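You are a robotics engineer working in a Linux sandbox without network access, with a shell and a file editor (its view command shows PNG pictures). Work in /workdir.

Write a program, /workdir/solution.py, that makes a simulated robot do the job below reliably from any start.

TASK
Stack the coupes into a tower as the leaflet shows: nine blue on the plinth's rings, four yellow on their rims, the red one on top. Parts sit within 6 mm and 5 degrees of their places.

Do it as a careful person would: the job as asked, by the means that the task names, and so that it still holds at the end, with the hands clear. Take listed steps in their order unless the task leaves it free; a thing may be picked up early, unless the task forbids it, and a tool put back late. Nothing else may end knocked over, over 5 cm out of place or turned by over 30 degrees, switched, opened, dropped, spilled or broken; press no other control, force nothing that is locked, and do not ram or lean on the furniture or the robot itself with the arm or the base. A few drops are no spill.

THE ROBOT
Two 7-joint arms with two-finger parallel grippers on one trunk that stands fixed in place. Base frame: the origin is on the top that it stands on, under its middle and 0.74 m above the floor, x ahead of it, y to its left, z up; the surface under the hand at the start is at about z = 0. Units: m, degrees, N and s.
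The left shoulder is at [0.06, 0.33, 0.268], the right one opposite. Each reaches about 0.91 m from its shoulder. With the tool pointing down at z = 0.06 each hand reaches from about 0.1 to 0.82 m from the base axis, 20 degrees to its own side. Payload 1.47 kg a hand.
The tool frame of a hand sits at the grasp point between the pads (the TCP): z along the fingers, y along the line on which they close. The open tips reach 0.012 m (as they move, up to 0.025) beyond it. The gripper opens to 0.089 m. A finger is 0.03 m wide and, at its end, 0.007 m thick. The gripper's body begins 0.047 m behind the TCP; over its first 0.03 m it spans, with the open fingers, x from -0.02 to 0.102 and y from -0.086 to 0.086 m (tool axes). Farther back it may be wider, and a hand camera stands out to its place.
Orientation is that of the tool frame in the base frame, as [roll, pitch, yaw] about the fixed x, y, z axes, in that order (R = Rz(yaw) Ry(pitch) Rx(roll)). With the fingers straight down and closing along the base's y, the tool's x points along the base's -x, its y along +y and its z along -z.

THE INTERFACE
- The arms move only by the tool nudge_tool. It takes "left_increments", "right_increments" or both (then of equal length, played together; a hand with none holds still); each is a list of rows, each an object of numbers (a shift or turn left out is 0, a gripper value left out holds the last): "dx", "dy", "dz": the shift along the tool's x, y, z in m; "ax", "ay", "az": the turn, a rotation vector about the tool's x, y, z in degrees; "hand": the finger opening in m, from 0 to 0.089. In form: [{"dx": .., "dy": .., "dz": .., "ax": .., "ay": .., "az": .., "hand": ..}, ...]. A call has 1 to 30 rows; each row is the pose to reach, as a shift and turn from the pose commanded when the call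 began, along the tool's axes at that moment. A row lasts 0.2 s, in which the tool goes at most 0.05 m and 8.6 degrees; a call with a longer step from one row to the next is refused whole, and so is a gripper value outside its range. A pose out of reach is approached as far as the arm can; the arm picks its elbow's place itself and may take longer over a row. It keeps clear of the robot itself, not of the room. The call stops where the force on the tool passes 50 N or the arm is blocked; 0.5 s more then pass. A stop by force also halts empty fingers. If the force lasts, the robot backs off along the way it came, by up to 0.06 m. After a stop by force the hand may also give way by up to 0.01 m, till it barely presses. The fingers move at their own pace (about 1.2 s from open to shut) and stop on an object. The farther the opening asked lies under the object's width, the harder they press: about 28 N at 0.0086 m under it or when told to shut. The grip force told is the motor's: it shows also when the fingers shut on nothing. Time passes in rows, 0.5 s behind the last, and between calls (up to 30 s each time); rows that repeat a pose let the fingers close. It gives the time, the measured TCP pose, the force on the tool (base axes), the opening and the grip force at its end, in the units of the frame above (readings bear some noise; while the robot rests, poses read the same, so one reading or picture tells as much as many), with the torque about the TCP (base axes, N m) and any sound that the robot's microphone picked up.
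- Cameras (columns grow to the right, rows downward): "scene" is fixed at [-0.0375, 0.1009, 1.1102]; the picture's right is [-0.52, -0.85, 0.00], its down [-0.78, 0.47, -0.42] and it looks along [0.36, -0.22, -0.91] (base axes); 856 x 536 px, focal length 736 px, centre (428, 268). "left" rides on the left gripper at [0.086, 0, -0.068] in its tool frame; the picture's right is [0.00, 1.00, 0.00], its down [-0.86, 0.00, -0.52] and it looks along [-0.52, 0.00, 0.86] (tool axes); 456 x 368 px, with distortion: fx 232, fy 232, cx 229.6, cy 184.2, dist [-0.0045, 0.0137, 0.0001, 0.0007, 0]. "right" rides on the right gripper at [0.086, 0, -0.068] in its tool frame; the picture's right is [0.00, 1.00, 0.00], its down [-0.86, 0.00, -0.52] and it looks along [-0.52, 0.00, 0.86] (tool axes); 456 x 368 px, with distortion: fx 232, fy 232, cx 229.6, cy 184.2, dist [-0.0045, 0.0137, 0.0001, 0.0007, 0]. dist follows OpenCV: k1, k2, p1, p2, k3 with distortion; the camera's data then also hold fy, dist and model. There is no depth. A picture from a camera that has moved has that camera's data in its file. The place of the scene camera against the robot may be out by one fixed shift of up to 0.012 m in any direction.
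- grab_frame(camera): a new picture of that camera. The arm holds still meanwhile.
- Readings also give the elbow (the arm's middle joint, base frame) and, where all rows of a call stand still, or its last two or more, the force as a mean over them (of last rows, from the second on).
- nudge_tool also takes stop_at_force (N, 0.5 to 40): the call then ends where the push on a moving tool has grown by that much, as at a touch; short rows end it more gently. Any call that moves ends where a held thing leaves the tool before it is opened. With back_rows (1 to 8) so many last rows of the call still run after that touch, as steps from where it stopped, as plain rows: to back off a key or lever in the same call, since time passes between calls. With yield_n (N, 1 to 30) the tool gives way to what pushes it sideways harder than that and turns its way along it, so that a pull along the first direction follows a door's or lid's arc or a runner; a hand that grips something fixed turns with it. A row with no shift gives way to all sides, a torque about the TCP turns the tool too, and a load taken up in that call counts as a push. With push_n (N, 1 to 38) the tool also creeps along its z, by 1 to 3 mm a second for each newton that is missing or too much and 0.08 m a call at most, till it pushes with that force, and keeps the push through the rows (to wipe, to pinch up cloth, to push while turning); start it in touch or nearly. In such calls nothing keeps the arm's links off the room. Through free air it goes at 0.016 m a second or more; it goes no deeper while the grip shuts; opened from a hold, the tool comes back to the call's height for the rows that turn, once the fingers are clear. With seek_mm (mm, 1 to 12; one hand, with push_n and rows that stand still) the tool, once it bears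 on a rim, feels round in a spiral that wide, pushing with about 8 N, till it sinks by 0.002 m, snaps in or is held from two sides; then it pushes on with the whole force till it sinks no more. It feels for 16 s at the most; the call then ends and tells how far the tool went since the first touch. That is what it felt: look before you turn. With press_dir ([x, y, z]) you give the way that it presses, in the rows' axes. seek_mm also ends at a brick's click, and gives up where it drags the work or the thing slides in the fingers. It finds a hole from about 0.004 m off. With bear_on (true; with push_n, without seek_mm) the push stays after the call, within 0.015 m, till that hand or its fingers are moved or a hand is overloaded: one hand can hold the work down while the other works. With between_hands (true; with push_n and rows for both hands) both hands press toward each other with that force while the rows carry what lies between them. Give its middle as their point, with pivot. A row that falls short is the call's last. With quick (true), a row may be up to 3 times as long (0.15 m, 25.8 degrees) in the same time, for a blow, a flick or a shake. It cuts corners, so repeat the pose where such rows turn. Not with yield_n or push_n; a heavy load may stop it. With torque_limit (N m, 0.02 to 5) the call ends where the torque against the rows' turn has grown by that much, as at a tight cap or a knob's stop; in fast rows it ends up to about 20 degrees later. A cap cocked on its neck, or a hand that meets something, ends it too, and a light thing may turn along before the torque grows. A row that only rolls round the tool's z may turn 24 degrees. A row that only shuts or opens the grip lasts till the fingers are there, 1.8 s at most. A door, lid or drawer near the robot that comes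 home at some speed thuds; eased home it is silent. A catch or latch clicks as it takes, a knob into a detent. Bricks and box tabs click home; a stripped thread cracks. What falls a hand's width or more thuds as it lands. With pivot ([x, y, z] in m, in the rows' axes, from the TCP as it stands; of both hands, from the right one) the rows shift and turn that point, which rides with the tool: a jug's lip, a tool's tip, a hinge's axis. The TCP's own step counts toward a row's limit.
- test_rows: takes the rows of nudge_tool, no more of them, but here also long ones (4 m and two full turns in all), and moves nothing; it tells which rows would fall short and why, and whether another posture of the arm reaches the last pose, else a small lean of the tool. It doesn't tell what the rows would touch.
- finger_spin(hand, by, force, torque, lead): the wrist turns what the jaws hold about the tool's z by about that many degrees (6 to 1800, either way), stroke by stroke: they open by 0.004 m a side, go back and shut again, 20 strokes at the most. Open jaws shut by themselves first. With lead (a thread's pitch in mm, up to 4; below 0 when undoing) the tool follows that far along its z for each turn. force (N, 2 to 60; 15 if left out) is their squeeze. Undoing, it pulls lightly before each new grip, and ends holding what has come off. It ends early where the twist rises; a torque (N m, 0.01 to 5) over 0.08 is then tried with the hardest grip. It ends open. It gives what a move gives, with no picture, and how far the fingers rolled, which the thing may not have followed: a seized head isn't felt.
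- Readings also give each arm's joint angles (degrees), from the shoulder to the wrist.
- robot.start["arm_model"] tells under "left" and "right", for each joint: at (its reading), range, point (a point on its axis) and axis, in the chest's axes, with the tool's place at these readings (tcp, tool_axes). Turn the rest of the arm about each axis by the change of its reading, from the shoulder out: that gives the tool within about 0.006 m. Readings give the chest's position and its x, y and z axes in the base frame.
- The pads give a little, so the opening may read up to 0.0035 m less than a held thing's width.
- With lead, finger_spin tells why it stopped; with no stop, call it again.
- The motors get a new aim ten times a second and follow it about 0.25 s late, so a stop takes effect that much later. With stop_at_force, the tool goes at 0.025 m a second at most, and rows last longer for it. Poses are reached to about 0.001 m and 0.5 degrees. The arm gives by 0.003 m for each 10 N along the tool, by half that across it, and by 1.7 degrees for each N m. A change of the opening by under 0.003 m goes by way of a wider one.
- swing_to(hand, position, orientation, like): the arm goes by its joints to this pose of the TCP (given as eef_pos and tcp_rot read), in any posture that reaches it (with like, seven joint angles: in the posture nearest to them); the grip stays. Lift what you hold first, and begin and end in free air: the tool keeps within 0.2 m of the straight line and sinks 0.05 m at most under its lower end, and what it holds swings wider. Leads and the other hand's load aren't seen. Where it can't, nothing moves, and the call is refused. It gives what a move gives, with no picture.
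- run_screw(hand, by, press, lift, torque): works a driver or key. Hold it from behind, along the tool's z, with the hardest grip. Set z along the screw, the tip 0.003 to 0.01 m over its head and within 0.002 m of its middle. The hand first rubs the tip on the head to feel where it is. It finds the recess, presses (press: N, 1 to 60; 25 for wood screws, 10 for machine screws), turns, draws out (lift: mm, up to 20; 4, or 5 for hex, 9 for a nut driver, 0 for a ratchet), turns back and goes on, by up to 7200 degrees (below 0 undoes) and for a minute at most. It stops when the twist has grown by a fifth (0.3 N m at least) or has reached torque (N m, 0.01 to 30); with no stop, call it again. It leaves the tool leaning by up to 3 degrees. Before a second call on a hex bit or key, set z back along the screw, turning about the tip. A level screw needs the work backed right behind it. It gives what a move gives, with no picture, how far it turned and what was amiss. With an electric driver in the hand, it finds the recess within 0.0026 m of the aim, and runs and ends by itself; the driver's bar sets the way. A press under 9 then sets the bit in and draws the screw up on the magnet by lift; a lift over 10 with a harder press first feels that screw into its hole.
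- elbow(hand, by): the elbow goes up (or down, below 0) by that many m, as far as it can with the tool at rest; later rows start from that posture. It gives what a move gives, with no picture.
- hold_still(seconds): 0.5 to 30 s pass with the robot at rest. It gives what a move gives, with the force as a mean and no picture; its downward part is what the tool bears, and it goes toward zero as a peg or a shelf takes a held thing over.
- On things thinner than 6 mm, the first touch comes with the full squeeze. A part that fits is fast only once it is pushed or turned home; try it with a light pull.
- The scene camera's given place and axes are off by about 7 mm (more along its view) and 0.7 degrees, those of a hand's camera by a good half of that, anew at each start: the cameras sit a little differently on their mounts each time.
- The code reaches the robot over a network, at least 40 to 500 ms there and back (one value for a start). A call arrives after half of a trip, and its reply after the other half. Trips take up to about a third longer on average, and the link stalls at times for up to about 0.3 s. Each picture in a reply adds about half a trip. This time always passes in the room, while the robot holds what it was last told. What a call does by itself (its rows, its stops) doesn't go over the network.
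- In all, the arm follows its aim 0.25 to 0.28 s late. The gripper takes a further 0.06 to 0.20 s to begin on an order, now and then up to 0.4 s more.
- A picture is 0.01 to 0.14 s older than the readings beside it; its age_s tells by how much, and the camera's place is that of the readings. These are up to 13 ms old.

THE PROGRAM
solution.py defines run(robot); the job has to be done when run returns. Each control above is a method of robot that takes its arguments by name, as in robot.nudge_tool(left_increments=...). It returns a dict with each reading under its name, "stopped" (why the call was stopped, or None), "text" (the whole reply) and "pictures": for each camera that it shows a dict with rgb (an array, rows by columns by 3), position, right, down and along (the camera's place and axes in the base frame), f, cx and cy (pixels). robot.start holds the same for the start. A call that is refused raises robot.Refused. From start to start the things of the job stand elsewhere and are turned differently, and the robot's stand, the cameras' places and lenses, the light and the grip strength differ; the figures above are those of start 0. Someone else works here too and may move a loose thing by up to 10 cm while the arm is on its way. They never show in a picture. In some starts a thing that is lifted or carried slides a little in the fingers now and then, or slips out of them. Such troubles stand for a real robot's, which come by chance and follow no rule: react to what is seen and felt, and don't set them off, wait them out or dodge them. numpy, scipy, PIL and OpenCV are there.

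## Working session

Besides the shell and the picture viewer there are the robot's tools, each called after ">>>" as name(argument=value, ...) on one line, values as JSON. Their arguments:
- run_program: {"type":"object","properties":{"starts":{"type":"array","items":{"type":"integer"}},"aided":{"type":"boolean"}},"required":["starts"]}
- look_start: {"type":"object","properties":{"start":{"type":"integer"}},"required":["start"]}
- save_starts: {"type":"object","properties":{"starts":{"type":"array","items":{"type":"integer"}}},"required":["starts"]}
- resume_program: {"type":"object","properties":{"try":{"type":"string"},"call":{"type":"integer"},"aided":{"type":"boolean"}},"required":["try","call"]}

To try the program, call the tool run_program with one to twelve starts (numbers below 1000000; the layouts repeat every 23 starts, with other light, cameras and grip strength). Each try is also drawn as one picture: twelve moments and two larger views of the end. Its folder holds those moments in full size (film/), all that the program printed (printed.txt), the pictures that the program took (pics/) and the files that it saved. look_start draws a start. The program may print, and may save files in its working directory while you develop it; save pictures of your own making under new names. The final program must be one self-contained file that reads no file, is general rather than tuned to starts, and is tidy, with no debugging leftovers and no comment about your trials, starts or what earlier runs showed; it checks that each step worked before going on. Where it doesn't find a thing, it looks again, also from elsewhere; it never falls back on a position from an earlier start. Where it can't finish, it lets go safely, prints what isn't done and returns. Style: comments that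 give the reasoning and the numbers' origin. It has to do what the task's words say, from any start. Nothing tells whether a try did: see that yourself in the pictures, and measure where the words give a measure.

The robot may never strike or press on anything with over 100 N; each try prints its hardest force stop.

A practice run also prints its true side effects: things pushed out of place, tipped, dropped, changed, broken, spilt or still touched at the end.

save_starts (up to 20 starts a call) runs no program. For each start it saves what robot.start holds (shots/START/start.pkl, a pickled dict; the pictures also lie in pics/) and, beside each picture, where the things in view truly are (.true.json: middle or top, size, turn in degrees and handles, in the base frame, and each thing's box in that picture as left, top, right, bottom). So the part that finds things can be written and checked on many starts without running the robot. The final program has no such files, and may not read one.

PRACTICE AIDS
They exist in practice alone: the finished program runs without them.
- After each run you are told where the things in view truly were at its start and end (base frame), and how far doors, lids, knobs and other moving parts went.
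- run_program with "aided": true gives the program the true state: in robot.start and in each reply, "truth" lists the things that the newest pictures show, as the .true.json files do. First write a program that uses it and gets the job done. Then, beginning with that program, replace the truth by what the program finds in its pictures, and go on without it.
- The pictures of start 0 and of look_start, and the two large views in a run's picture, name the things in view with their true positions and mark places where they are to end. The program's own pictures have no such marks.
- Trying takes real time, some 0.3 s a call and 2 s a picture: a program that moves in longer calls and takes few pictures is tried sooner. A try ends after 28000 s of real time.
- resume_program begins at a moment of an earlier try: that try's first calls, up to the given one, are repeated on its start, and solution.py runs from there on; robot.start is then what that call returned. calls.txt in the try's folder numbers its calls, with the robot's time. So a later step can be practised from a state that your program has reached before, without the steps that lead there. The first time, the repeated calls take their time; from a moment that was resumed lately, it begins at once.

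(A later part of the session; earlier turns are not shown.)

View /workdir/runs/027_start207/film.png

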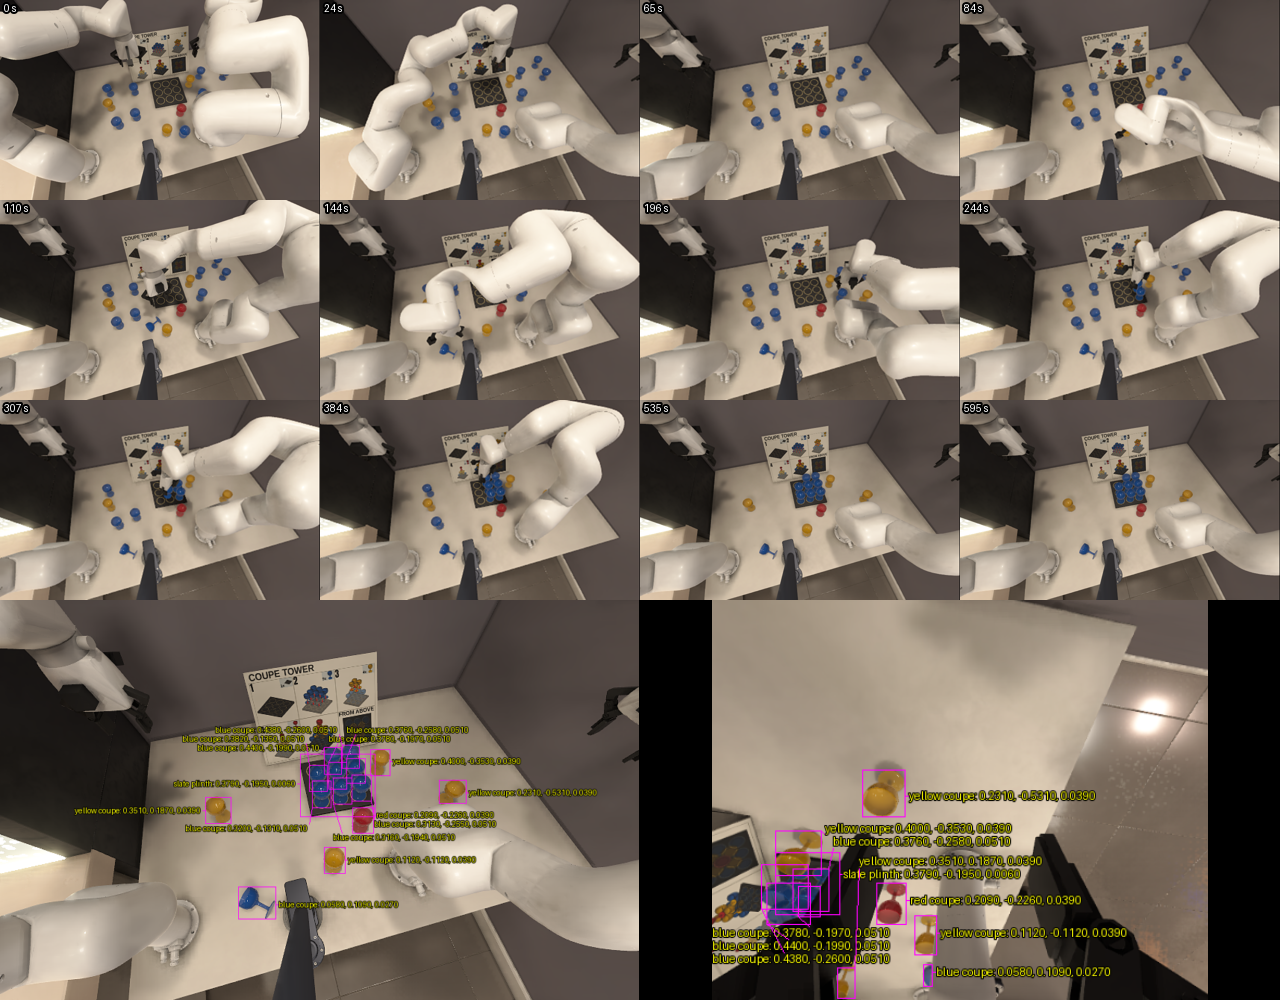

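```bash
cd /workdir/dev; wc -l p*.py; cat p4_job.py
```

```text
   576 p1_vision.py
   349 p2_arm.py
   475 p3_scene.py
   700 p4_job.py
    20 pr1.py
    18 pr2.py
    48 pr3.py
    29 pr4.py
    45 prof.py
  2260 total


# ---------------------------------------------------------------- choosing the next move

GRIP_HEIGHT = HEIGHT - 0.010   # there the pads cover the bowl's straight wall
CRAMPED = 0.215                # nearer to its own base than this, an arm can't point straight down
PITCHES = (0, 20, -20, 32, -32, 44, -44, -55)   # further down, the camera would meet the table
LEANS = (32, -44, -32, 20, -55)                 # a quarter turn on, these leave the hand the most room
BARRED = 20.0                  # a cost far over that of any pose that an arm can hold

Move = namedtuple("Move", "arm coupe pick put sole slot")


def grip_pose(coupe, pitch, yaw):
    """The tool round a bowl, 5 mm toward the camera and so away from the neighbours in the tower."""
    pose = np.array([*coupe.along(GRIP_HEIGHT), 180.0, pitch, yaw])
    return shifted(pose, axes_of(pose).apply((0.005, 0, -0.004)))


def can_set(pose, coupe, stand):
    """Whether the hand, which turns with the coupe, stays above it when that is stood up, or else laid down."""
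    _, across, along = axes_of(pose).apply(coupe.axis, inverse=True)
    return -along > 0.3 and abs(across) < 0.2 if stand else abs(along) < 0.85


def set_down(pose, coupe, sole):
    """The tool pose that brings the coupe, held as it is at `pose`, to `sole`.

    It comes upright or, if the sole is to be a bowl's radius up, on its side with the hand on top.
    """
    up = coupe.axis
    if sole[2] == BOWL_RADIUS:
        up = np.cross(np.cross(up, axes_of(pose).apply([0, 0, -1.0])), up)
    turn = Rotation.align_vectors([0, 0, 1.0], up)[0]
    if turn.magnitude() < np.radians(3 if sole[2] else 8):
        # That is within the error of measuring it, and on the table a coupe rights itself from more.
        turn = Rotation.identity()
    return continued(np.append(sole + turn.apply(pose[:3] - coupe.sole), (turn * axes_of(pose)).as_euler("xyz", degrees=True)), pose)


def over(pick):
    """The pose from which a coupe gets a last look, with the whole hand over the rims."""
    return backed(pick, max(LOW + hand_depth(pick), pick[2] + 0.06))


def alike(pose, other, distance, angle):
    return np.linalg.norm(pose[:3] - other[:3]) < distance and np.abs(pose[4:] - other[4:]).sum() < angle


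class Planner:
    """Chooses which arm takes which coupe where, and with what grip."""

    def __init__(self, arms, scene, pilot):
        self.arms, self.scene, self.pilot = arms, scene, pilot
        self.forget()
        # Bowls stand 6 mm apart, too close for a finger. So each level grows from one corner
        # along a diagonal, with the fingers across it and the camera ahead, where it sees the
        # foot on bare slate. Take the diagonal that suits the arms best.
        fronts = [cell for cell in RINGS if cell.all()]
        tables = [self.slot_costs(front) for front in fronts]
        scores = [table.min(0).sum() + 0.1 * table.sum() + abs(wrap(scene.plinth[2] + heading(front))) / 45
                  for front, table in zip(fronts, tables)]
        self.front, costs = fronts[np.argmin(scores)], tables[np.argmin(scores)]
        self.can_fill = {arm: {slot for slot, cost in zip(scene.slots, row) if cost < BARRED} for arm, row in zip(arms, costs)}
        dbg("front", self.front, np.round(scores, 1), "\n", costs.round(1))  #D

    def forget(self):
        """Start afresh with what keeps the moves from going round in circles."""
        self.failed = {arm: [] for arm in self.arms}   # picks and puts that went wrong
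        self.spots_used = []
        self.stalls = Counter()   # by the tower's size: how often no coupe could go straight in

    def put_cost(self, arm, slot, coupes):
        """The cost of the best put from straight above among these coupes, BARRED if there is none."""
        coupe = Coupe(slot.colour, self.scene.sole_of(slot))
        puts = self.slot_puts(arm, coupe, grip_pose(coupe, 0, 0), slot, self.scene.points(coupes))
        return min([cost for cost, _ in puts], default=BARRED)

    def slot_costs(self, front):
        """[arm, slot]: the put's cost if the tower grows toward this corner."""
        self.front, scene = front, self.scene
        return np.array([[self.put_cost(arm, slot, [Coupe(other.colour, scene.sole_of(other)) for other in scene.slots
                                                    if self.precedes(other, slot)]) for slot in scene.slots] for arm in self.arms])

    def precedes(self, slot, other):
        return slot.level < other.level or (slot.level == other.level and slot is not other
                                            and ((other.cell - slot.cell) * self.front >= 0).all())

    def next_slots(self):
        gaps = self.scene.gaps()
        return [slot for slot in gaps if not any(self.precedes(other, slot) for other in gaps)]

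    def littered(self):
        """Whether a fallen coupe lies where the tower would wall it in."""
        return any(coupe.fallen and self.scene.off_plinth(coupe.along(HEIGHT / 2)) < 0.05 for coupe in self.scene.loose)

    @property
    def ahead(self):
        return self.scene.plinth[2] + heading(self.front)

    def entry(self, move):
        """The pose in which the coupe is measured before it goes in: up a little, and ahead."""
        return shifted(move.put, (*(0.02 * unit(self.ahead) * bool(move.slot)), OVER))

    # ------------------------------------------------------------ grips

    def ranked(self, arm, poses, points):
        """(cost, pose) of those poses that the arm can hold with its hand off these points."""
        points = points[np.linalg.norm(points[:, :2] - poses[0][:2], axis=1) < 0.3]
        for pose in poses:
            # The wrist ends at 175 degrees, and near that the elbow swings wide.
            if abs(arm.twist(pose)) > 140 or any(alike(pose, other, 0.02, 17) for other in self.failed[arm]):
                continue
            if (room := clearance(pose, points)) > 0.002 and self.pilot.strain(arm, pose) < np.inf:
                yield 0.005 / min(room, 0.02) + self.pilot.strain(arm, pose), pose

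    def grip(self, coupe, pitch, yaw):
        """The pose for a grip, raised if the fingers, which grow 2 mm as they shut, would meet table or plinth."""
        pose = grip_pose(coupe, pitch, yaw)
        floor = PLINTH_TOP * (self.scene.off_plinth(hand_corners(pose)[:2]).min() < 0.012)
        return raised(pose, np.clip(floor + 0.005 + hand_depth(pose) - pose[2], 0, 0.015))

    def picks(self, arm, coupe, pitch, points):
        bearing = arm.bearing(coupe.sole)
        if coupe.lying:
            # The fingers close square to its axis, or so little askew that both pads still meet the bowl.
            twists = wrap(heading(coupe.axis) + np.add.outer((0, 20, -20), (0, 180)).ravel() - bearing)
        elif self.scene.off_plinth(coupe.sole) < 0:
            twists = wrap(self.ahead + np.arange(0, 360, 15) - bearing)
        else:
            twists = np.arange(-135, 136, 15)
        return self.ranked(arm, [self.grip(coupe, pitch, bearing + twist) for twist in twists], points)

    def puts(self, arm, coupe, pick, sole, twists, points):
        pose = set_down(pick, coupe, sole)
        return self.ranked(arm, [np.array([*(sole[:2] + turned(pose[:2] - sole[:2], yaw - pose[5])), *pose[2:5], yaw])
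                                 for yaw in arm.bearing(sole) + np.asarray(twists)], points)

    def slot_puts(self, arm, coupe, pick, slot, points):
        sole = self.scene.sole_of(slot)
        twists = wrap(self.ahead - arm.bearing(sole) + np.array([0, -20, 20, -40, 40, -60, 60, 180]))
        return [(cost + abs(wrap(pose[5] - self.ahead)) / 30, pose) for cost, pose in self.puts(arm, coupe, pick, sole, twists, points)]

    def grasps(self, arm, coupe, pitches, points, stand=True):
        """Lists of (cost, pose) picks that can stand the coupe up, or else lay it down; those in one list hold it alike."""
        if arm.load:
            if can_set(arm.pose, coupe, stand):
                yield [(0.0, arm.pose)]
            return
        for pitch in pitches:
            picks = list(self.picks(arm, coupe, pitch, points))
            if coupe.lying:
                yield from ([pick] for pick in picks if can_set(pick[1], coupe, stand))
            elif picks and can_set(picks[0][1], coupe, stand):
                yield picks

    def pairings(self, arm, coupe, picks, puts):
        """A few unlike combinations of (cost, pose) picks and (cost, pose, sole, slot) puts."""
        options = [(pick_cost + put_cost + (abs(arm.twist(pick) - arm.twist(put)) + abs(arm.twist(pick) - arm.twist(arm.pose))) / 300,
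                    Move(arm, coupe, pick, put, sole, slot)) for pick_cost, pick in picks for put_cost, put, sole, slot in puts]
        tried = []
        for _, move in sorted(options, key=lambda option: option[0]):
            if len(tried) < 4 and not any(alike(move.pick, other.pick, 0.02, 25) and alike(move.put, other.put, 0.05, 30)
                                          for other in tried):
                tried.append(move)
                yield move

    # ------------------------------------------------------------ moves

    def into_tower(self, coupes, arms, pitches=(0,)):
        """Moves that bring one of these coupes straight into the tower, best first."""
        slots = self.next_slots()

        def effort(pair):
            """Near coupes first, with the nearer arm and few changes of arm. An arm that can
            fill only some slots goes first, lest its coupes have to be handed over."""
            arm, coupe = pair
            return (np.linalg.norm(coupe.sole[:2] - self.scene.plinth[:2]) + 0.4 * (arm in self.pilot.at_home)
                    + 3 * max(arm.reach(coupe.sole) - self.pilot.other(arm).reach(coupe.sole), 0)
                    - any(slot.colour == coupe.colour and slot not in self.can_fill[arm] for slot in self.scene.gaps()))

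        for arm, coupe in sorted(product(arms, coupes), key=effort):
            if coupe.colour == slots[0].colour and not coupe.fallen and not self.littered():
                points = self.scene.points(self.scene.coupes(but=coupe))
                for picks in self.grasps(arm, coupe, pitches, points):
                    # The slots nearest the arm's base are best left to the other arm.
                    yield from self.pairings(arm, coupe, picks, [
                        (cost - arm.reach(pose), pose, self.scene.sole_of(slot), slot)
                        for slot in slots for cost, pose in self.slot_puts(arm, coupe, picks[0][1], slot, points)])

    def free_spots(self, arm, coupe, taker, shunned, extra):
        """Soles on the bare table, nearest first, with extra room round them, where the taker can grip a coupe."""
        scene, spots = self.scene, table_grid(0.03).reshape(-1, 2)
        good = ((scene.off_plinth(spots) > 0.06 + extra) & (np.abs(spots[:, 1] - scene.walls.mean()) < WALL - 0.14)
                & (spots[:, 0] > 0.12) & (spots[:, 0] < scene.leaflet[0] - 0.06)
                & (np.maximum(arm.reach(spots), taker.reach(spots)) < 0.68)
                & (np.min([each.reach(spots) for each in self.arms], 0) > CRAMPED + 0.03))
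        for place, room in ([(other.along(0.04), 0.085 + extra + 0.04 * other.fallen) for other in scene.coupes(but=coupe)]
                            + [(place, 0.17) for place in shunned] + [(place, 0.02) for place in self.spots_used]):
            good &= np.linalg.norm(spots - place[:2], axis=1) > room
        points, chosen = scene.points(scene.coupes(but=coupe)), []
        for spot in sorted(at_height(spots[good], 0), key=lambda spot: np.linalg.norm(spot - coupe.sole)):
            if all(np.linalg.norm(spot - other) > 0.05 for other in chosen):
                chosen.append(spot)
                if any(self.picks(taker, Coupe(coupe.colour, spot), 0, points)):
                    yield spot

    def aside(self, coupe, arms, shunned, stand=True, takers=()):
        """Moves that stand or lay a coupe on the table, where an arm that can build with it can get it."""
        points = self.scene.points(self.scene.coupes(but=coupe))
        pitches = dict.fromkeys(LEANS + PITCHES) if stand and coupe.lying else PITCHES
        slots = ([slot for slot in self.next_slots() if slot.colour == coupe.colour]
                 or [slot for slot in self.scene.gaps() if slot.colour == coupe.colour])
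        for arm in sorted(arms, key=lambda arm: arm.reach(coupe.sole)):
            for taker in takers or sorted((arm, self.pilot.other(arm)), key=lambda taker: -len(self.can_fill[taker] & set(slots))):
                spots = None
                for picks in self.grasps(arm, coupe, pitches, points, stand):
                    if spots is None:
                        # On its side, a coupe reaches 0.055 further from its sole.
                        spots = [spot + (0, 0, 0 if stand else BOWL_RADIUS)
                                 for spot in islice(self.free_spots(arm, coupe, taker, shunned, 0 if stand else 0.045), 12)]
                    yield from self.pairings(arm, coupe, picks, [
                        (cost + 4 * np.linalg.norm(spot - coupe.sole), pose, spot, None) for spot in spots
                        for cost, pose in self.puts(arm, coupe, picks[0][1], spot, np.arange(-135, 136, 45), points)])

    def awkward(self, coupe):
        """Whether a coupe has fallen, is on the plinth, or can't be gripped from straight above."""
        points = self.scene.points(self.scene.coupes(but=coupe))
        return (coupe.fallen or self.scene.off_plinth(coupe.sole) < 0.02
                or not any(any(self.picks(arm, coupe, 0, points)) for arm in sorted(self.arms, key=lambda arm: arm.reach(coupe.sole))))

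    def clearing(self, place, spared, shunned):
        """Moves that take away the loose coupes round a place, but for the spared ones."""
        near = sorted((coupe for coupe in self.scene.loose if coupe not in spared and np.linalg.norm(coupe.sole[:2] - place[:2]) < 0.16),
                      key=lambda coupe: np.linalg.norm(coupe.sole - place))
        yield from self.into_tower(near, self.arms)
        for coupe in near:
            yield from self.aside(coupe, self.arms, shunned)

    def moves(self):
        """All moves that help, the most urgent first."""
        scene = self.scene
        # The tower could later bar the way to the awkward coupes, so they come out first.
        awkward = sorted(filter(self.awkward, scene.loose), key=lambda coupe: (
            -coupe.sole[2].round(2), min(self.arms, key=lambda arm: arm.reach(coupe.sole)) in self.pilot.at_home))
        shunned = [coupe.sole for coupe in awkward]
        for arm in self.arms:
            if arm.load:
                yield from self.into_tower([arm.held], [arm])
                for stand in (True, False):
                    yield from self.aside(arm.held, [arm], shunned, stand)
< truncated lines 263-425 >
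...arse, and an arm or the furniture may hide anything from it. So
        # it only tells the hands where to look.
        views, leads = [scene.look()], scene.leads[:2]
        while missing := len(scene.missing()):
            hints = chain(leads, *map(scene.hints, views[::-1]))
            hint = next((hint for hint in hints if all(np.linalg.norm(hint - place) > 0.1 for place in empty)), None)
            if hint is not None and len(empty) < 8:
                dbg("  hint", hint.round(3), scene.missing())  #D
                leads = [lead for lead in leads if lead is not hint]
                views += self.examine(hint)
                if len(scene.missing()) >= missing:
                    empty.append(hint)
            elif lookouts:
                arm, place, twist = lookouts.pop(0)
                if self.pilot.go(arm, arm.pose_at((*place, 0.34), twist)):
                    views.append(scene.look(arm))
                    scene.note_coupes(views[-1])
            else:
                break
        scene.leads, self.unfound = [], len(scene.missing())
        dbg("searched; missing", scene.missing(), len(scene.loose))  #D

    def inspect(self):
        """Look at the tower from all round; if something is amiss, look again once that is sorted out."""
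        views = self.views_of(self.scene.plinth[:2], (-120, -40, 40, 120))
        self.in_doubt = bool(self.scene.tower()) and not self.scene.note_tower(list(islice(views, 4)))

    # ------------------------------------------------------------ handling a coupe

    def last_look(self, arm, coupe, pose):
        """Go to a pose over a coupe; returns the coupe as it is seen from there."""
        scene = self.scene
        if not self.pilot.go(arm, pose):
            raise Trouble(f"the {arm.side} hand has no way to the {coupe.colour} coupe")
        # Any coupe may have been moved while the arm was on its way.
        view = scene.look(arm)
        seen, share = scene.resting(view, coupe, reaches=(0.014, 0.008, 0.004, 0.002))
        scene.lose(coupe)
        if share >= 0.5:
            scene.loose.append(seen)
        scene.note_coupes(view)
        if share < 0.5:
            raise Trouble(f"the {coupe.colour} coupe is not where it was seen")
        scene.loose = [other for other in scene.loose if np.linalg.norm(other.along(0.04) - seen.along(0.04)) > 0.04] + [seen]
        if len(scene.missing()) > self.unfound:
            raise Trouble("another coupe is not where it was seen")
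        return seen

    def roll_out(self, coupe):
        """Roll a coupe that lies where no grip fits; returns whether an arm could get at it."""
        for arm, *stroke in islice(self.planner.strokes(coupe), 1):
            seen = self.last_look(arm, coupe, over(stroke[0]))
            first, last = (shifted(pose, seen.along(GRIP_HEIGHT) - coupe.along(GRIP_HEIGHT)) for pose in stroke)
            self.scene.lose(seen)
            if arm.feel_to(raised(first, 0.008), force=3) or not arm.feel_to(raised(first, -0.006), force=2, fine=0.014):
                raise Trouble("the fingertip did not come down on the bowl")
            # 3 N, some times its own weight, make it roll rather than the tip slide.
            arm.send(np.linspace(arm.pose, shifted(arm.pose, (last - first)[:2]), 16), push_n=3)
            arm.move(over(last), step=0.025)
            dbg("ROLLED", arm.side, seen.along(0.039).round(3), (last - first)[:2].round(3))  #D
            return True
        return False

    def fetch(self, move):
        """Go to a coupe, take a last look, and grip it; returns the way on to its place."""
        arm, scene, coupe = move.arm, self.scene, move.coupe
        seen = self.last_look(arm, coupe, over(move.pick))
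        yaw = move.pick[5] + wrap(heading(seen.axis) - heading(coupe.axis)) * coupe.lying
        move = move._replace(coupe=seen, pick=self.planner.grip(seen, move.pick[4], yaw))
        ways = self.planner.ways(move, parked=False)
        if not ways:
            raise Trouble(f"the {coupe.colour} coupe can't be got as planned")
        self.pilot.follow(arm, ways[0].steps)
        scene.lose(seen)
        if arm.feel_to(move.pick, force=4):
            raise Trouble("the fingers met something on their way down")
        gap = arm.set_gap(SHUT)
        dbg("pick", arm.side, coupe.colour, seen.sole.round(4), "moved", ((seen.sole - coupe.sole) * 1000).round(1), "gap", gap, arm.read("grip_force"), "twist", round(arm.twist(move.pick)), "pitch", move.pick[4])  #D
        if not arm.holding or abs(gap - 2 * BOWL_RADIUS) > 0.006:
            raise Trouble("the fingers did not close on a bowl")
        arm.held = seen
        return ways[1]

    def measure_held(self, arm, view, rests_at=None):
        """Update the held coupe's pose from a view; returns whether its outline was found.

        Between the pads it can slide and swing, but hardly go sideways.
        """
        guess, across = arm.held, axes_of(arm.pose).apply([0, 1.0, 0])
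        if rests_at is not None:
            guess.sole[2] = rests_at
        swing = guess.axes.apply(across, inverse=True)[:2]
        freedom = np.array([(*np.cross(across, (0, 0, 0.005)), 0, 0), (*across * 0.002, 0, 0),
                            (0, 0, 0.005 if rests_at is None else 0.0003, 0, 0),
                            (0, 0, 0, *swing * 6), (0, 0, 0, -swing[1] * 0.5, swing[0] * 0.5)])
        view, best = self.scene.apart(view, guess), (guess, 0.0)
        for slid, swung in ((0, 0), (-2.5, 0), (2, 0), (0, -2), (0, 2), (0, -4), (0, 4)):
            coupe, share = fit_coupe([view], guess.moved(slid * freedom[2] + swung * freedom[3]), freedom,
                                     reaches=(0.009, 0.005, 0.003, 0.002))
            # A bowl alone fits at any tilt, so a swing needs more of the outline to be believed.
            share -= 0.3 * (coupe.axis @ guess.axis < np.cos(np.radians(6)))
            if share > best[1] and np.linalg.norm(coupe.along(GRIP_HEIGHT) - guess.along(GRIP_HEIGHT)) < 0.024:
                best = (coupe, share)
            if best[1] > 0.7:
                break
        dbg("  held", ((best[0].sole - guess.sole) * 1000).round(1), "tilt %.1f" % best[0].tilt, round(best[1], 2), "gap", arm.read("finger_gap"))  #D
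        if best[1] > 0.4:
            arm.held = best[0]
        return best[1] > 0.4

    def lower(self, arm, sole):
        """Lower the held coupe till it touches down on a sole's place."""
        goal = set_down(arm.pose, arm.held, sole)
        touched = arm.feel_to(raised(goal, 0.005), force=3) or arm.feel_to(raised(goal, -0.006), force=2, fine=0.011)
        dbg("  down", touched, ((arm.held.sole - sole) * 1000).round(1))  #D
        if not touched or arm.held.sole[2] - sole[2] > 0.008:
            raise Trouble("the coupe did not touch down where it should")

    def look_ahead(self, move):
        """From the entry: measure the coupe in the hand, and make sure that its place is as it was."""
        arm, scene = move.arm, self.scene
        view = scene.look(arm)
        self.measure_held(arm, view)
        scene.note_coupes(view)
        if move.slot and not scene.tower():
            plinth, agreeing = follow_plinth(view.without(bodies(scene.held())), scene.plinth)
            dbg("  plinth", agreeing, ((plinth - scene.plinth) * (1000, 1000, 1, 1000)).round(1))  #D
            if agreeing < 20 or np.linalg.norm(plinth[:2] - scene.plinth[:2]) > 0.003:
                self.planner = None
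                raise Trouble("the plinth is not where it was")

    def deliver(self, move, way):
        """Carry the held coupe to its place, set it down by touch, let go and look at it."""
        arm, scene, sole = move.arm, self.scene, move.sole
        self.pilot.follow(arm, way.steps[:-1])
        if arm.feel_to(way.steps[-1], force=3):
            raise Trouble("the coupe met something on its way down")
        self.look_ahead(move)
        goal = set_down(arm.pose, arm.held, sole)
        near = shifted(goal, (*(arm.pose - move.put)[:2] / 5, 0.009))
        if not self.pilot.passable(arm, [near, goal]):
            dbg("  impassable", arm.pose.round(3), goal.round(3), move.put.round(3), *Scout.why)  #D
            raise Trouble("there is no room for the coupe as it is held now")
        if arm.feel_to(near, force=3):
            raise Trouble("the coupe met something on its way in")
        self.lower(arm, sole)
        for _ in range(2 if move.slot else 0):
            if (not self.measure_held(arm, scene.look(arm), rests_at=sole[2])
                    or (np.linalg.norm((arm.held.sole - sole)[:2]) < CLOSE_ENOUGH / 2 and arm.held.tilt < 3)):
                break
            arm.move(raised(arm.pose, 0.005), raised(set_down(arm.pose, arm.held, sole), 0.008))
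            self.lower(arm, sole)
        arm.let_go()
        scene.leads.insert(0, sole[:2])
        if not move.slot:
            self.planner.spots_used.append(sole)
        arm.move(backed(arm.pose, arm.pose[2] + 0.045), step=0.025)
        if sole[2] == BOWL_RADIUS:
            # On its side it rolls a little way, so it counts as missing till a search has found it.
            return
        seen, share = scene.resting(scene.look(arm), Coupe(move.coupe.colour, sole))
        dbg(f"{move.slot}: off by {((seen.sole - sole) * 1000).round(1)} mm", round(share, 2), arm.side, arm.reading["t"], sole.round(4))  #D
        if share < 0.4:
            raise Trouble("the coupe is not where it was let go")
        if move.slot and np.linalg.norm(seen.sole - sole) < CLOSE_ENOUGH:
            move.slot.coupe, self.impasses = seen, 0
            # Each level gets a look before anything is built on it.
            self.in_doubt |= all(gap.level != move.slot.level for gap in scene.gaps())
        else:
            scene.loose.append(seen)

    def carry_out(self, move):
        arm, failed = move.arm, self.planner.failed[move.arm]
        try:
            if arm.load:
                self.pilot.make_way_for(arm)
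                ways = self.planner.ways(move, parked=False)
                if not ways:
                    raise Trouble("there is no way to set the coupe down")
            self.deliver(move, ways[1] if arm.load else self.fetch(move))
        except self.mishaps:
            # The next try must differ, unless the coupe just slipped out.
            if arm.holding or not arm.load:
                failed.append(move.put if arm.load else move.pick)
            raise

    # ------------------------------------------------------------ the whole

    def park_all(self):
        # One arm may have to wait till the other is out of its way.
        for arm in self.arms * 2:
            self.pilot.park(arm)

    def recover(self):
        """After trouble: get the hands clear, and find out what they hold."""
        # A coupe that has fallen rolls for up to three seconds.
        reading = self.robot.hold_still(seconds=3)
        for arm in self.arms:
            arm.settle(reading, arm.pose)
            if arm.load and arm.holding:
                arm.move(raised(arm.pose, 0.015))
                self.measure_held(arm, self.scene.look(arm))
                continue
            if arm.load:
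                self.scene.leads.insert(0, arm.pose[:2])
            if arm.load or arm.read("finger_gap") < OPEN - 0.005:
                arm.let_go()
            if arm.pose[2] < LOW + hand_depth(arm.pose) - 0.01:
                arm.move(over(arm.pose), step=0.025)
        # What fell, or was met, may have upset the tower.
        self.in_doubt |= len(self.scene.missing()) > self.unfound

    def loosen(self):
        """No move was found: change what may stand in the way; returns whether anything is left to try."""
        self.impasses += 1
        blockers = [slot for slot in self.scene.slots if slot.coupe
                    and (self.planner.littered() or any(self.planner.precedes(gap, slot) for gap in self.scene.gaps()))]
        dbg("IMPASSE", self.impasses, [(c.colour, c.sole.round(3), round(c.tilt)) for c in self.scene.loose], [str(s) for s in self.planner.next_slots()], self.scene.missing())  #D
        if self.impasses < 6 and any(self.roll_out(coupe) for coupe in self.scene.loose if coupe.lying):
            return True
        if self.impasses > 1 and blockers and not self.scene.missing():
            # The fingers don't fit into a hole in the tower, or round a coupe that lies against
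            # it. So the tower comes down, from where it ended, till they do.
            self.scene.vacate(max(blockers, key=lambda slot: (slot.level, slot.cell @ self.planner.front)))
        elif self.impasses > 2:
            return False
        for coupe in filter(lambda coupe: coupe.fallen, self.scene.loose):
            # It may have been seen wrongly, or have rolled on since.
            self.scene.lose(coupe)
        self.planner.forget()
        self.unfound = 0
        self.park_all()
        return True

    def step(self):
        """Do what is most urgent; returns whether there is more to do."""
        scene = self.scene
        self.unfound = min(self.unfound, len(scene.missing()))
        if not self.planner:
            self.survey()
        elif len(scene.missing()) > self.unfound and not scene.held():
            self.search()
        elif self.in_doubt and not scene.held():
            self.inspect()
        elif not scene.gaps():
            return False
        elif move := self.planner.choose():
            self.carry_out(move)
        else:
            return self.loosen()
        return True

    def finish(self):
        """Set down what is still in a hand, right where it is, and take the hands away."""
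        for arm in self.arms:
            if arm.load:
                with suppress(*self.mishaps):
                    arm.feel_to(raised(arm.pose, -arm.held.shell()[:, 2].min() - 0.005), force=2)
                with suppress(*self.mishaps):
                    arm.let_go()
                    arm.move(backed(arm.pose, arm.pose[2] + 0.06), step=0.025)
        with suppress(*self.mishaps):
            self.park_all()

    def build(self):
        # Fourteen coupes take some 20 steps, and a mishap 3 to 5 more.
        in_a_row = 0
        for _ in range(90):
            try:
                if in_a_row:
                    self.recover()
                if not self.step():
                    break
                in_a_row = 0
            except self.mishaps as trouble:
                print(f"Trouble: {trouble}.")
                dbg("TROUBLE", trouble, *(arm.pose.round(3) for arm in self.arms if arm not in self.pilot.at_home), "" if isinstance(trouble, Trouble) else __import__("traceback").format_exc())  #D
                in_a_row += 1
                if in_a_row > 7:
                    break
        self.finish()
        gaps = self.scene.gaps()
        print("Not done: " + ", ".join(map(str, gaps)) + "." if gaps else "The tower stands.")


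def run(robot):
    Job(robot).build()
```

```bash
cd /workdir/dev; cat p2_arm.py
```

```text
# ---------------------------------------------------------------- the robot's shape
# A tool pose is [x, y, z, roll, pitch, yaw] as the robot reads it, with roll near 180 and the
# yaw (the heading of the camera's side) not wrapped. A pitch above 0 lowers the camera.
# A ball is [x, y, z, radius].

# Open, the fingers clear a bowl by 7 mm and its neighbours in the tower by 6 mm. Shut is far
# enough under a bowl's width for the full grip force.
OPEN, SHUT = 0.070, 0.040
ORIGIN = np.zeros(6)

# The links, measured to about 0.01 by aiming one hand at the other arm with test_rows. Each
# runs between two marks on the chain floor (0), shoulder, upper arm's end, elbow, forearm's
# start, wrist, last motor, flange, TCP (8), and lies inward of it along a joint's axis.
LINKS = (  # from, to, joint, inward, radius
    (0.15, 1.00, 1, 0.000, 0.065), (1.00, 1.36, 1, 0.076, 0.064), (1.30, 1.75, 3, 0.015, 0.058),
    (1.82, 3.00, 3, 0.028, 0.062), (3.00, 4.25, 3, -0.065, 0.058), (4.00, 4.50, 3, 0.000, 0.058),
    (4.70, 5.00, 5, -0.045, 0.055), (5.00, 6.80, 5, 0.000, 0.057), (7.20, 7.70, 5, 0.000, 0.105))
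BEADS = np.array([(mark, *link[2:]) for link in LINKS for mark in np.linspace(*link[:2], 4)])
TRUNK, SWINGING, WRIST = slice(0, 8), slice(4, 32), slice(24, 32)

# The camera pole between the arms, measured the same way; it leans back.
POLE = np.array([(0, 0, 0, 0.056), (0, 0, 0.07, 0.038)]
                + [(0.03 - 0.31 * z, 0, z, 0.038) for z in np.arange(0.11, 0.7, 0.04)])


def axes_of(pose):
    return Rotation.from_euler("xyz", pose[3:], degrees=True)


def continued(pose, before):
    """The same pose, with its angles within half a turn of those before."""
    return np.append(pose[:3], before[3:] + wrap(pose[3:] - before[3:]))


def shifted(pose, by):
    return pose + np.pad(by, (0, 6 - len(by)))


def raised(pose, by):
    return shifted(pose, (0, 0, by))


def backed(pose, z):
    """The pose drawn back along its fingers, but at 45 degrees or steeper, to the height z."""
    fingers = axes_of(pose).apply([0, 0, 1.0])
    sideways = fingers[:2] / max(-fingers[2], np.linalg.norm(fingers[:2]))
    return shifted(pose, np.append(-sideways, 1) * (z - pose[2]))


def hand_boxes(gap):
    """[box, (low, high), xyz] in tool axes: fingers, their links, housing and camera."""
    # The tips swing on an arc: 0.012 beyond the TCP when open, 0.025 when shut.
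    pad, tip = gap / 2, 0.012 + 0.013 * np.sqrt(max(1 - (gap / 0.089) ** 2, 0))
    return np.array([
        [(-0.015, pad, tip - 0.042), (0.015, pad + 0.012, tip)],
        [(-0.015, -pad - 0.012, tip - 0.042), (0.015, -pad, tip)],
        [(-0.020, pad, -0.09), (0.020, pad + 0.042, tip - 0.042)],
        [(-0.020, -pad - 0.042, -0.09), (0.020, -pad, tip - 0.042)],
        [(-0.020, -0.040, -0.09), (0.020, 0.040, -0.047)],
        [(-0.052, -0.070, -0.15), (0.052, 0.070, -0.075)],
        [(0.040, -0.022, -0.15), (0.104, 0.022, -0.047)]])


def hand_corners(pose, gap=OPEN):
    """[box, corner, xyz] in the base frame."""
    picks = np.indices((2, 2, 2)).reshape(3, -1).T
    return pose[:3] + hand_boxes(gap)[:, picks, np.arange(3)] @ axes_of(pose).as_matrix().T


def hand_depth(pose):
    """How far the hand reaches under its TCP."""
    return pose[2] - hand_corners(pose)[..., 2].min()


def clearance(pose, things, boxes=hand_boxes(OPEN)):
    """The least distance, up to 0.05, between the open hand and these points or balls."""
    local, radii = (things[:, :3] - pose[:3]) @ axes_of(pose).as_matrix(), things[:, 3:].sum(1)
    near = (np.abs(local - (0.03, 0, -0.065)) < np.add.outer(radii, (0.125, 0.14, 0.14))).all(1)
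    outside = np.maximum(np.maximum(boxes[:, 0] - local[near, None], local[near, None] - boxes[:, 1]), 0)
    return (np.linalg.norm(outside, axis=-1) - radii[near, None]).min(initial=0.05)


def carried(coupe, start, goal):
    """Where a coupe in the hand gets to when the tool goes from one pose to another."""
    turn = axes_of(goal) * axes_of(start).inv()
    return Coupe(coupe.colour, goal[:3] + turn.apply(coupe.sole - start[:3]), turn * coupe.axes)


def between(balls, things):
    """The least distance between balls and other balls or points."""
    return (cdist(balls[:, :3], things[:, :3]) - balls[:, 3:] - things[:, 3:].sum(1)).min(initial=1.0)


# ---------------------------------------------------------------- paths

def eased(poses, step):
    """Row poses along a path, a step or 8.3 degrees (8.6 may be) apart at most, with gentler
    first and last rows so that the arm settles."""
    change = np.diff(poses, axis=0)
    rows = np.maximum(np.linalg.norm(change[:, :3], axis=1) / step, np.abs(change[:, 3:]).sum(1) / 8.3)
    along = np.append(0, np.cumsum(rows + 1e-6))
    speeds = np.ones(int(np.ceil(along[-1] + 1.6)))
    speeds[0] *= 0.5
    speeds[-2:] *= (0.65, 0.25)
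    marks = np.cumsum(speeds) / speeds.sum() * along[-1]
    return np.stack([np.interp(marks, along, column) for column in poses.T], 1)


def rows_of(start, legs, step=0.04):
    """The row poses of each leg, which is a pose or a run of poses."""
    runs = []
    for leg in legs:
        runs.append(eased(np.vstack([start, leg]), step))
        start = runs[-1][-1]
    return runs


def route(start, goal, keep_off):
    """A smooth way over the table that shuns (points, radius, weight) zones where it can."""
    cell = 0.015
    grid = table_grid(cell)
    cost = np.ones(grid.shape[:2])
    for points, radius, weight in keep_off:
        if len(points):
            cost += weight * np.maximum(1 - KDTree(np.asarray(points)[:, :2]).query(grid)[0] / radius, 0)
    node = np.arange(cost.size).reshape(cost.shape)
    here = node[2:-2, 2:-2].ravel()
    hops = [(i, j) for i in range(-2, 3) for j in range(-2, 3) if np.gcd(i, j) == 1]
    there = np.concatenate([here + i * cost.shape[1] + j for i, j in hops])
    lengths = np.repeat([np.hypot(*hop) for hop in hops], len(here))
    here = np.tile(here, len(hops))
    graph = coo_matrix((lengths * (cost.flat[here] + cost.flat[there]), (here, there)), (cost.size,) * 2)
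    first, last = (np.linalg.norm(grid[2:-2, 2:-2] - end[:2], axis=-1).argmin() for end in (start, goal))
    first, last = node[2:-2, 2:-2].flat[first], node[2:-2, 2:-2].flat[last]
    before = dijkstra(graph.tocsr(), indices=first, return_predecessors=True)[1]
    nodes = [last]
    while nodes[-1] != first:
        nodes.append(before[nodes[-1]])
    way = np.vstack([start[:2], grid.reshape(-1, 2)[nodes[-2:0:-1]], goal[:2]])
    for _ in range(4):
        way[1:-1] = (way[:-2] + 2 * way[1:-1] + way[2:]) / 4
    return way


# ---------------------------------------------------------------- an arm

class Trouble(Exception):
    """A step did not work as meant, and the scene must be looked at again."""


class Arm:
    """One arm: its model, its commanded pose, its latest readings and its moves."""

    def __init__(self, robot, side):
        self.robot, self.side, self.reading = robot, side, robot.start
        self.model = {name: np.array(values) for name, values in robot.start["arm_model"][side].items()}
        self.joints = np.vstack([self.model["point"], self.model["tcp"]]) + robot.start["chest position"]
        self.base = self.joints[0, :2]
        self.outward = np.sign(self.base[1])
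        # The last joint reads about the tool's yaw less the arm's own heading (the right
        # arm is mirrored), which tells on what side of its end stop the wrist is.
        self.pose = self.pose_at(self.read("eef_pos"), self.outward * self.angles[6])
        self.pose = self.measured()
        self.load = None

    def read(self, name):
        return self.reading[f"{self.side}_{name}"]

    @property
    def angles(self):
        return np.array(self.read("joint angles"))

    @property
    def holding(self):
        """Told to shut, empty fingers go to SHUT; round a bowl they stay well over that."""
        return self.read("grip_force") > 8 and self.read("finger_gap") > SHUT + 0.004

    @property
    def held(self):
        """The coupe in the hand, where it is now. The load is that coupe in the tool's frame."""
        return self.load and carried(self.load, ORIGIN, self.pose)

    @held.setter
    def held(self, coupe):
        self.load = coupe and carried(coupe, self.pose, ORIGIN)

    def measured(self):
        return continued(np.append(self.read("eef_pos"), self.read("tcp_rot")), self.pose)

    def reach(self, place):
        return np.linalg.norm(np.asarray(place)[..., :2] - self.base, axis=-1)

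    def bearing(self, place):
        return heading((np.asarray(place)[..., :2] - self.base).T)

    def pose_at(self, place, twist=0.0, pitch=0.0):
        """The tool pointing down at a place. With no twist the camera is on the far side."""
        return np.array([*place, 180.0, pitch, self.bearing(place) + twist])

    def twist(self, pose):
        return pose[5] - self.bearing(pose)

    # ------------------------------------------------------------ the model

    def skeleton(self, angles):
        """The joints' points (the TCP last) and axes, and the tool's axes, at these angles."""
        turn, points, axes = np.eye(3), [self.joints[0]], []
        for axis, change, link in zip(self.model["axis"], np.radians(angles - self.model["at"]),
                                      np.diff(self.joints, axis=0)):
            axes.append(turn @ axis)
            turn = turn @ cv2.Rodrigues(change * axis)[0]
            points.append(points[-1] + turn @ link)
        return np.array(points), np.array(axes), turn @ self.model["tool_axes"].T

    def pose_of(self, angles):
        points, _, tool = self.skeleton(angles)
        return np.append(points[-1], Rotation.from_matrix(tool).as_euler("xyz", degrees=True))

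    def bulk(self, angles):
        """The balls that hold the arm and its hand."""
        points, axes, _ = self.skeleton(angles)
        forearm, motor = (points[i] + axes[i] * ((points[i - 1] - points[i]) @ axes[i]) for i in (4, 6))
        marks = np.array([points[0] * (1, 1, 0), *points[1:4], forearm, points[4], motor, *points[6:]])
        middles = np.maximum(1 - np.abs(BEADS[:, :1] - np.arange(len(marks))), 0) @ marks
        return np.hstack([middles - self.outward * BEADS[:, 2:3] * axes[BEADS[:, 1].astype(int)], BEADS[:, 3:]])

    def slack(self, angles):
        """How far the joints are from their nearest end stop."""
        return min((angles - self.model["range"][:, 0]).min(), (self.model["range"][:, 1] - angles).min())

    def solve(self, pose, angles, swivel=None):
        """The joint angles for a pose, or None; swivel holds the third joint at that angle.

        The least change of the angles, which this finds, is also the robot's choice as long
        as that keeps it clear of itself: the elbows agree to about 5 mm.
        """
        goal, free = axes_of(pose).as_matrix(), (np.arange(7) != 2) | (swivel is None)
        if swivel is not None:
            angles = angles + (swivel - angles[2]) * np.array([-1, 0, 1, 0, 0, 0, 0])
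        for _ in range(15):
            points, axes, tool = self.skeleton(angles)
            error = np.append(pose[:3] - points[-1], 0.3 * cv2.Rodrigues(goal @ tool.T)[0])
            if np.abs(error).max() < 0.001:
                return angles
            jacobian = np.hstack([np.cross(axes, points[-1] - points[:-1]), 0.3 * axes]).T * free
            step = np.degrees(jacobian.T @ np.linalg.solve(jacobian @ jacobian.T + 1e-5 * np.eye(6), error))
            angles = angles + step / max(np.abs(step).max() / 25, 1)
        return None

    def posture(self, pose, swivel=0.0):
        """The angles for a pose with the elbow on top, or None."""
        guess = np.array([-self.outward * self.bearing(pose), -10, 0, 130, 0, 60, self.outward * self.twist(pose)])
        return self.solve(pose, guess, swivel)

    # ------------------------------------------------------------ moves

    def rows(self, poses):
        back, turn, rows = axes_of(self.pose).inv(), np.zeros(3), []
        for pose in poses:
            # Past half a turn, the rotation vector must go on growing and not flip.
            short = (back * axes_of(pose)).as_rotvec(degrees=True)
            turn = min(short, short * (1 - 360 / (np.linalg.norm(short) + 1e-9)), key=lambda v: np.linalg.norm(v - turn))
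            rows.append(dict(zip(("dx", "dy", "dz", "ax", "ay", "az"),
                                 back.apply(pose[:3] - self.pose[:3]).tolist() + turn.tolist())))
        return rows

    def can_follow(self, legs):
        """Ask the robot whether the arm gets along these legs, clear of the robot itself."""
        runs = rows_of(self.pose, legs)
        # It takes 30 rows: thin each leg evenly but keep its end.
        stride = int(np.ceil(sum(map(len, runs)) / (30 - len(runs))))
        rows = self.rows(np.vstack([poses[::-stride][::-1] for poses in runs]))
        reply = self.robot.test_rows(**{f"{self.side}_increments": rows})
        if "every row is in reach" not in reply["text"]: dbg("   TEST_ROWS:", reply["text"][:200])  #D
        return "every row is in reach" in reply["text"]

    def settle(self, reading, pose):
        """Take in the reply to a move to this pose; returns why the arm isn't there, or None."""
        self.reading, self.pose = reading, np.array(pose)
        error = self.measured() - self.pose
        short = np.abs(error[:3]).max() > 0.006 or np.abs(error[3:]).max() > 3
        stopped = reading["stopped"] or ("it fell short" if short else None)
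        # Rows count from the commanded pose, which only the noisy readings tell: trust them
        # fully after a stop, otherwise just enough to keep from drifting.
        self.pose += error * (1.0 if stopped else 0.2)
        return stopped

    def check_load(self):
        if self.load and not self.holding:
            raise Trouble(f"the {self.load.colour} coupe slipped out")

    def send(self, poses, gap=None, **options):
        """Run one call through these poses; returns why it stopped early, or None."""
        rows = self.rows(poses)
        if gap is not None:
            rows[0]["hand"] = gap
        stopped = self.settle(self.robot.nudge_tool(**{f"{self.side}_increments": rows}, **options), poses[-1])
        self.check_load()
        return stopped

    def move(self, *legs, step=0.04, gap=None):
        """Go along each leg, easing to rest between legs."""
        calls = []
        for poses in rows_of(self.pose, legs, step):
            if calls and len(calls[-1]) + len(poses) <= 30:
                calls[-1] = np.vstack([calls[-1], poses])
            else:
                calls += [poses[i:i + 30] for i in range(0, len(poses), 30)]
        for poses in calls:
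            stopped = self.send(poses, gap)
            gap = None
            if stopped:
                raise Trouble(f"the {self.side} arm stopped: {stopped}")

    def feel_to(self, pose, force, fine=0.0):
        """Go straight to a pose unless something is touched; the last `fine` m go at 5 mm/s."""
        # A row goes 4.5 mm, about as far as a guarded move gets in its time, or turns 4.5 degrees.
        length = max(np.linalg.norm(pose[:3] - self.pose[:3]), np.abs(pose[3:] - self.pose[3:]).sum() / 1000, 1e-9)
        fine = min(fine, length)
        marks = np.append(np.linspace(0, length - fine, int((length - fine) / 0.0045) + 2)[1:],
                          np.linspace(length - fine, length, int(fine / 0.001) + 1)[1:])
        poses = [self.pose + (pose - self.pose) * mark / length for mark in marks]
        return any(self.send(poses[i:i + 30], stop_at_force=force) for i in range(0, len(poses), 30))

    def set_gap(self, gap):
        self.send([self.pose], gap)
        return self.read("finger_gap")

    def let_go(self):
        self.load = None
        self.set_gap(OPEN)

    def swing(self, pose, angles):
        """Go by the joints to a pose, in about these angles."""
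        stopped = self.settle(self.robot.swing_to(hand=self.side, position=pose[:3].tolist(), like=angles.tolist(),
                                                  orientation=wrap(pose[3:]).tolist()), pose)
        self.check_load()
        if stopped:
            raise Trouble(f"the {self.side} arm stopped: {stopped}")

    def swivel_to(self, swivel):
        """Swing the elbow round the resting tool, in steps so short that the tool hardly strays."""
        for step in np.linspace(self.angles[2], swivel, int((abs(swivel - self.angles[2]) + 26) / 30) + 1)[1:]:
            angles = self.solve(self.pose, self.angles, step)
            if angles is None:
                raise Trouble(f"the {self.side} elbow can't swing round")
            self.swing(self.pose, angles)
```

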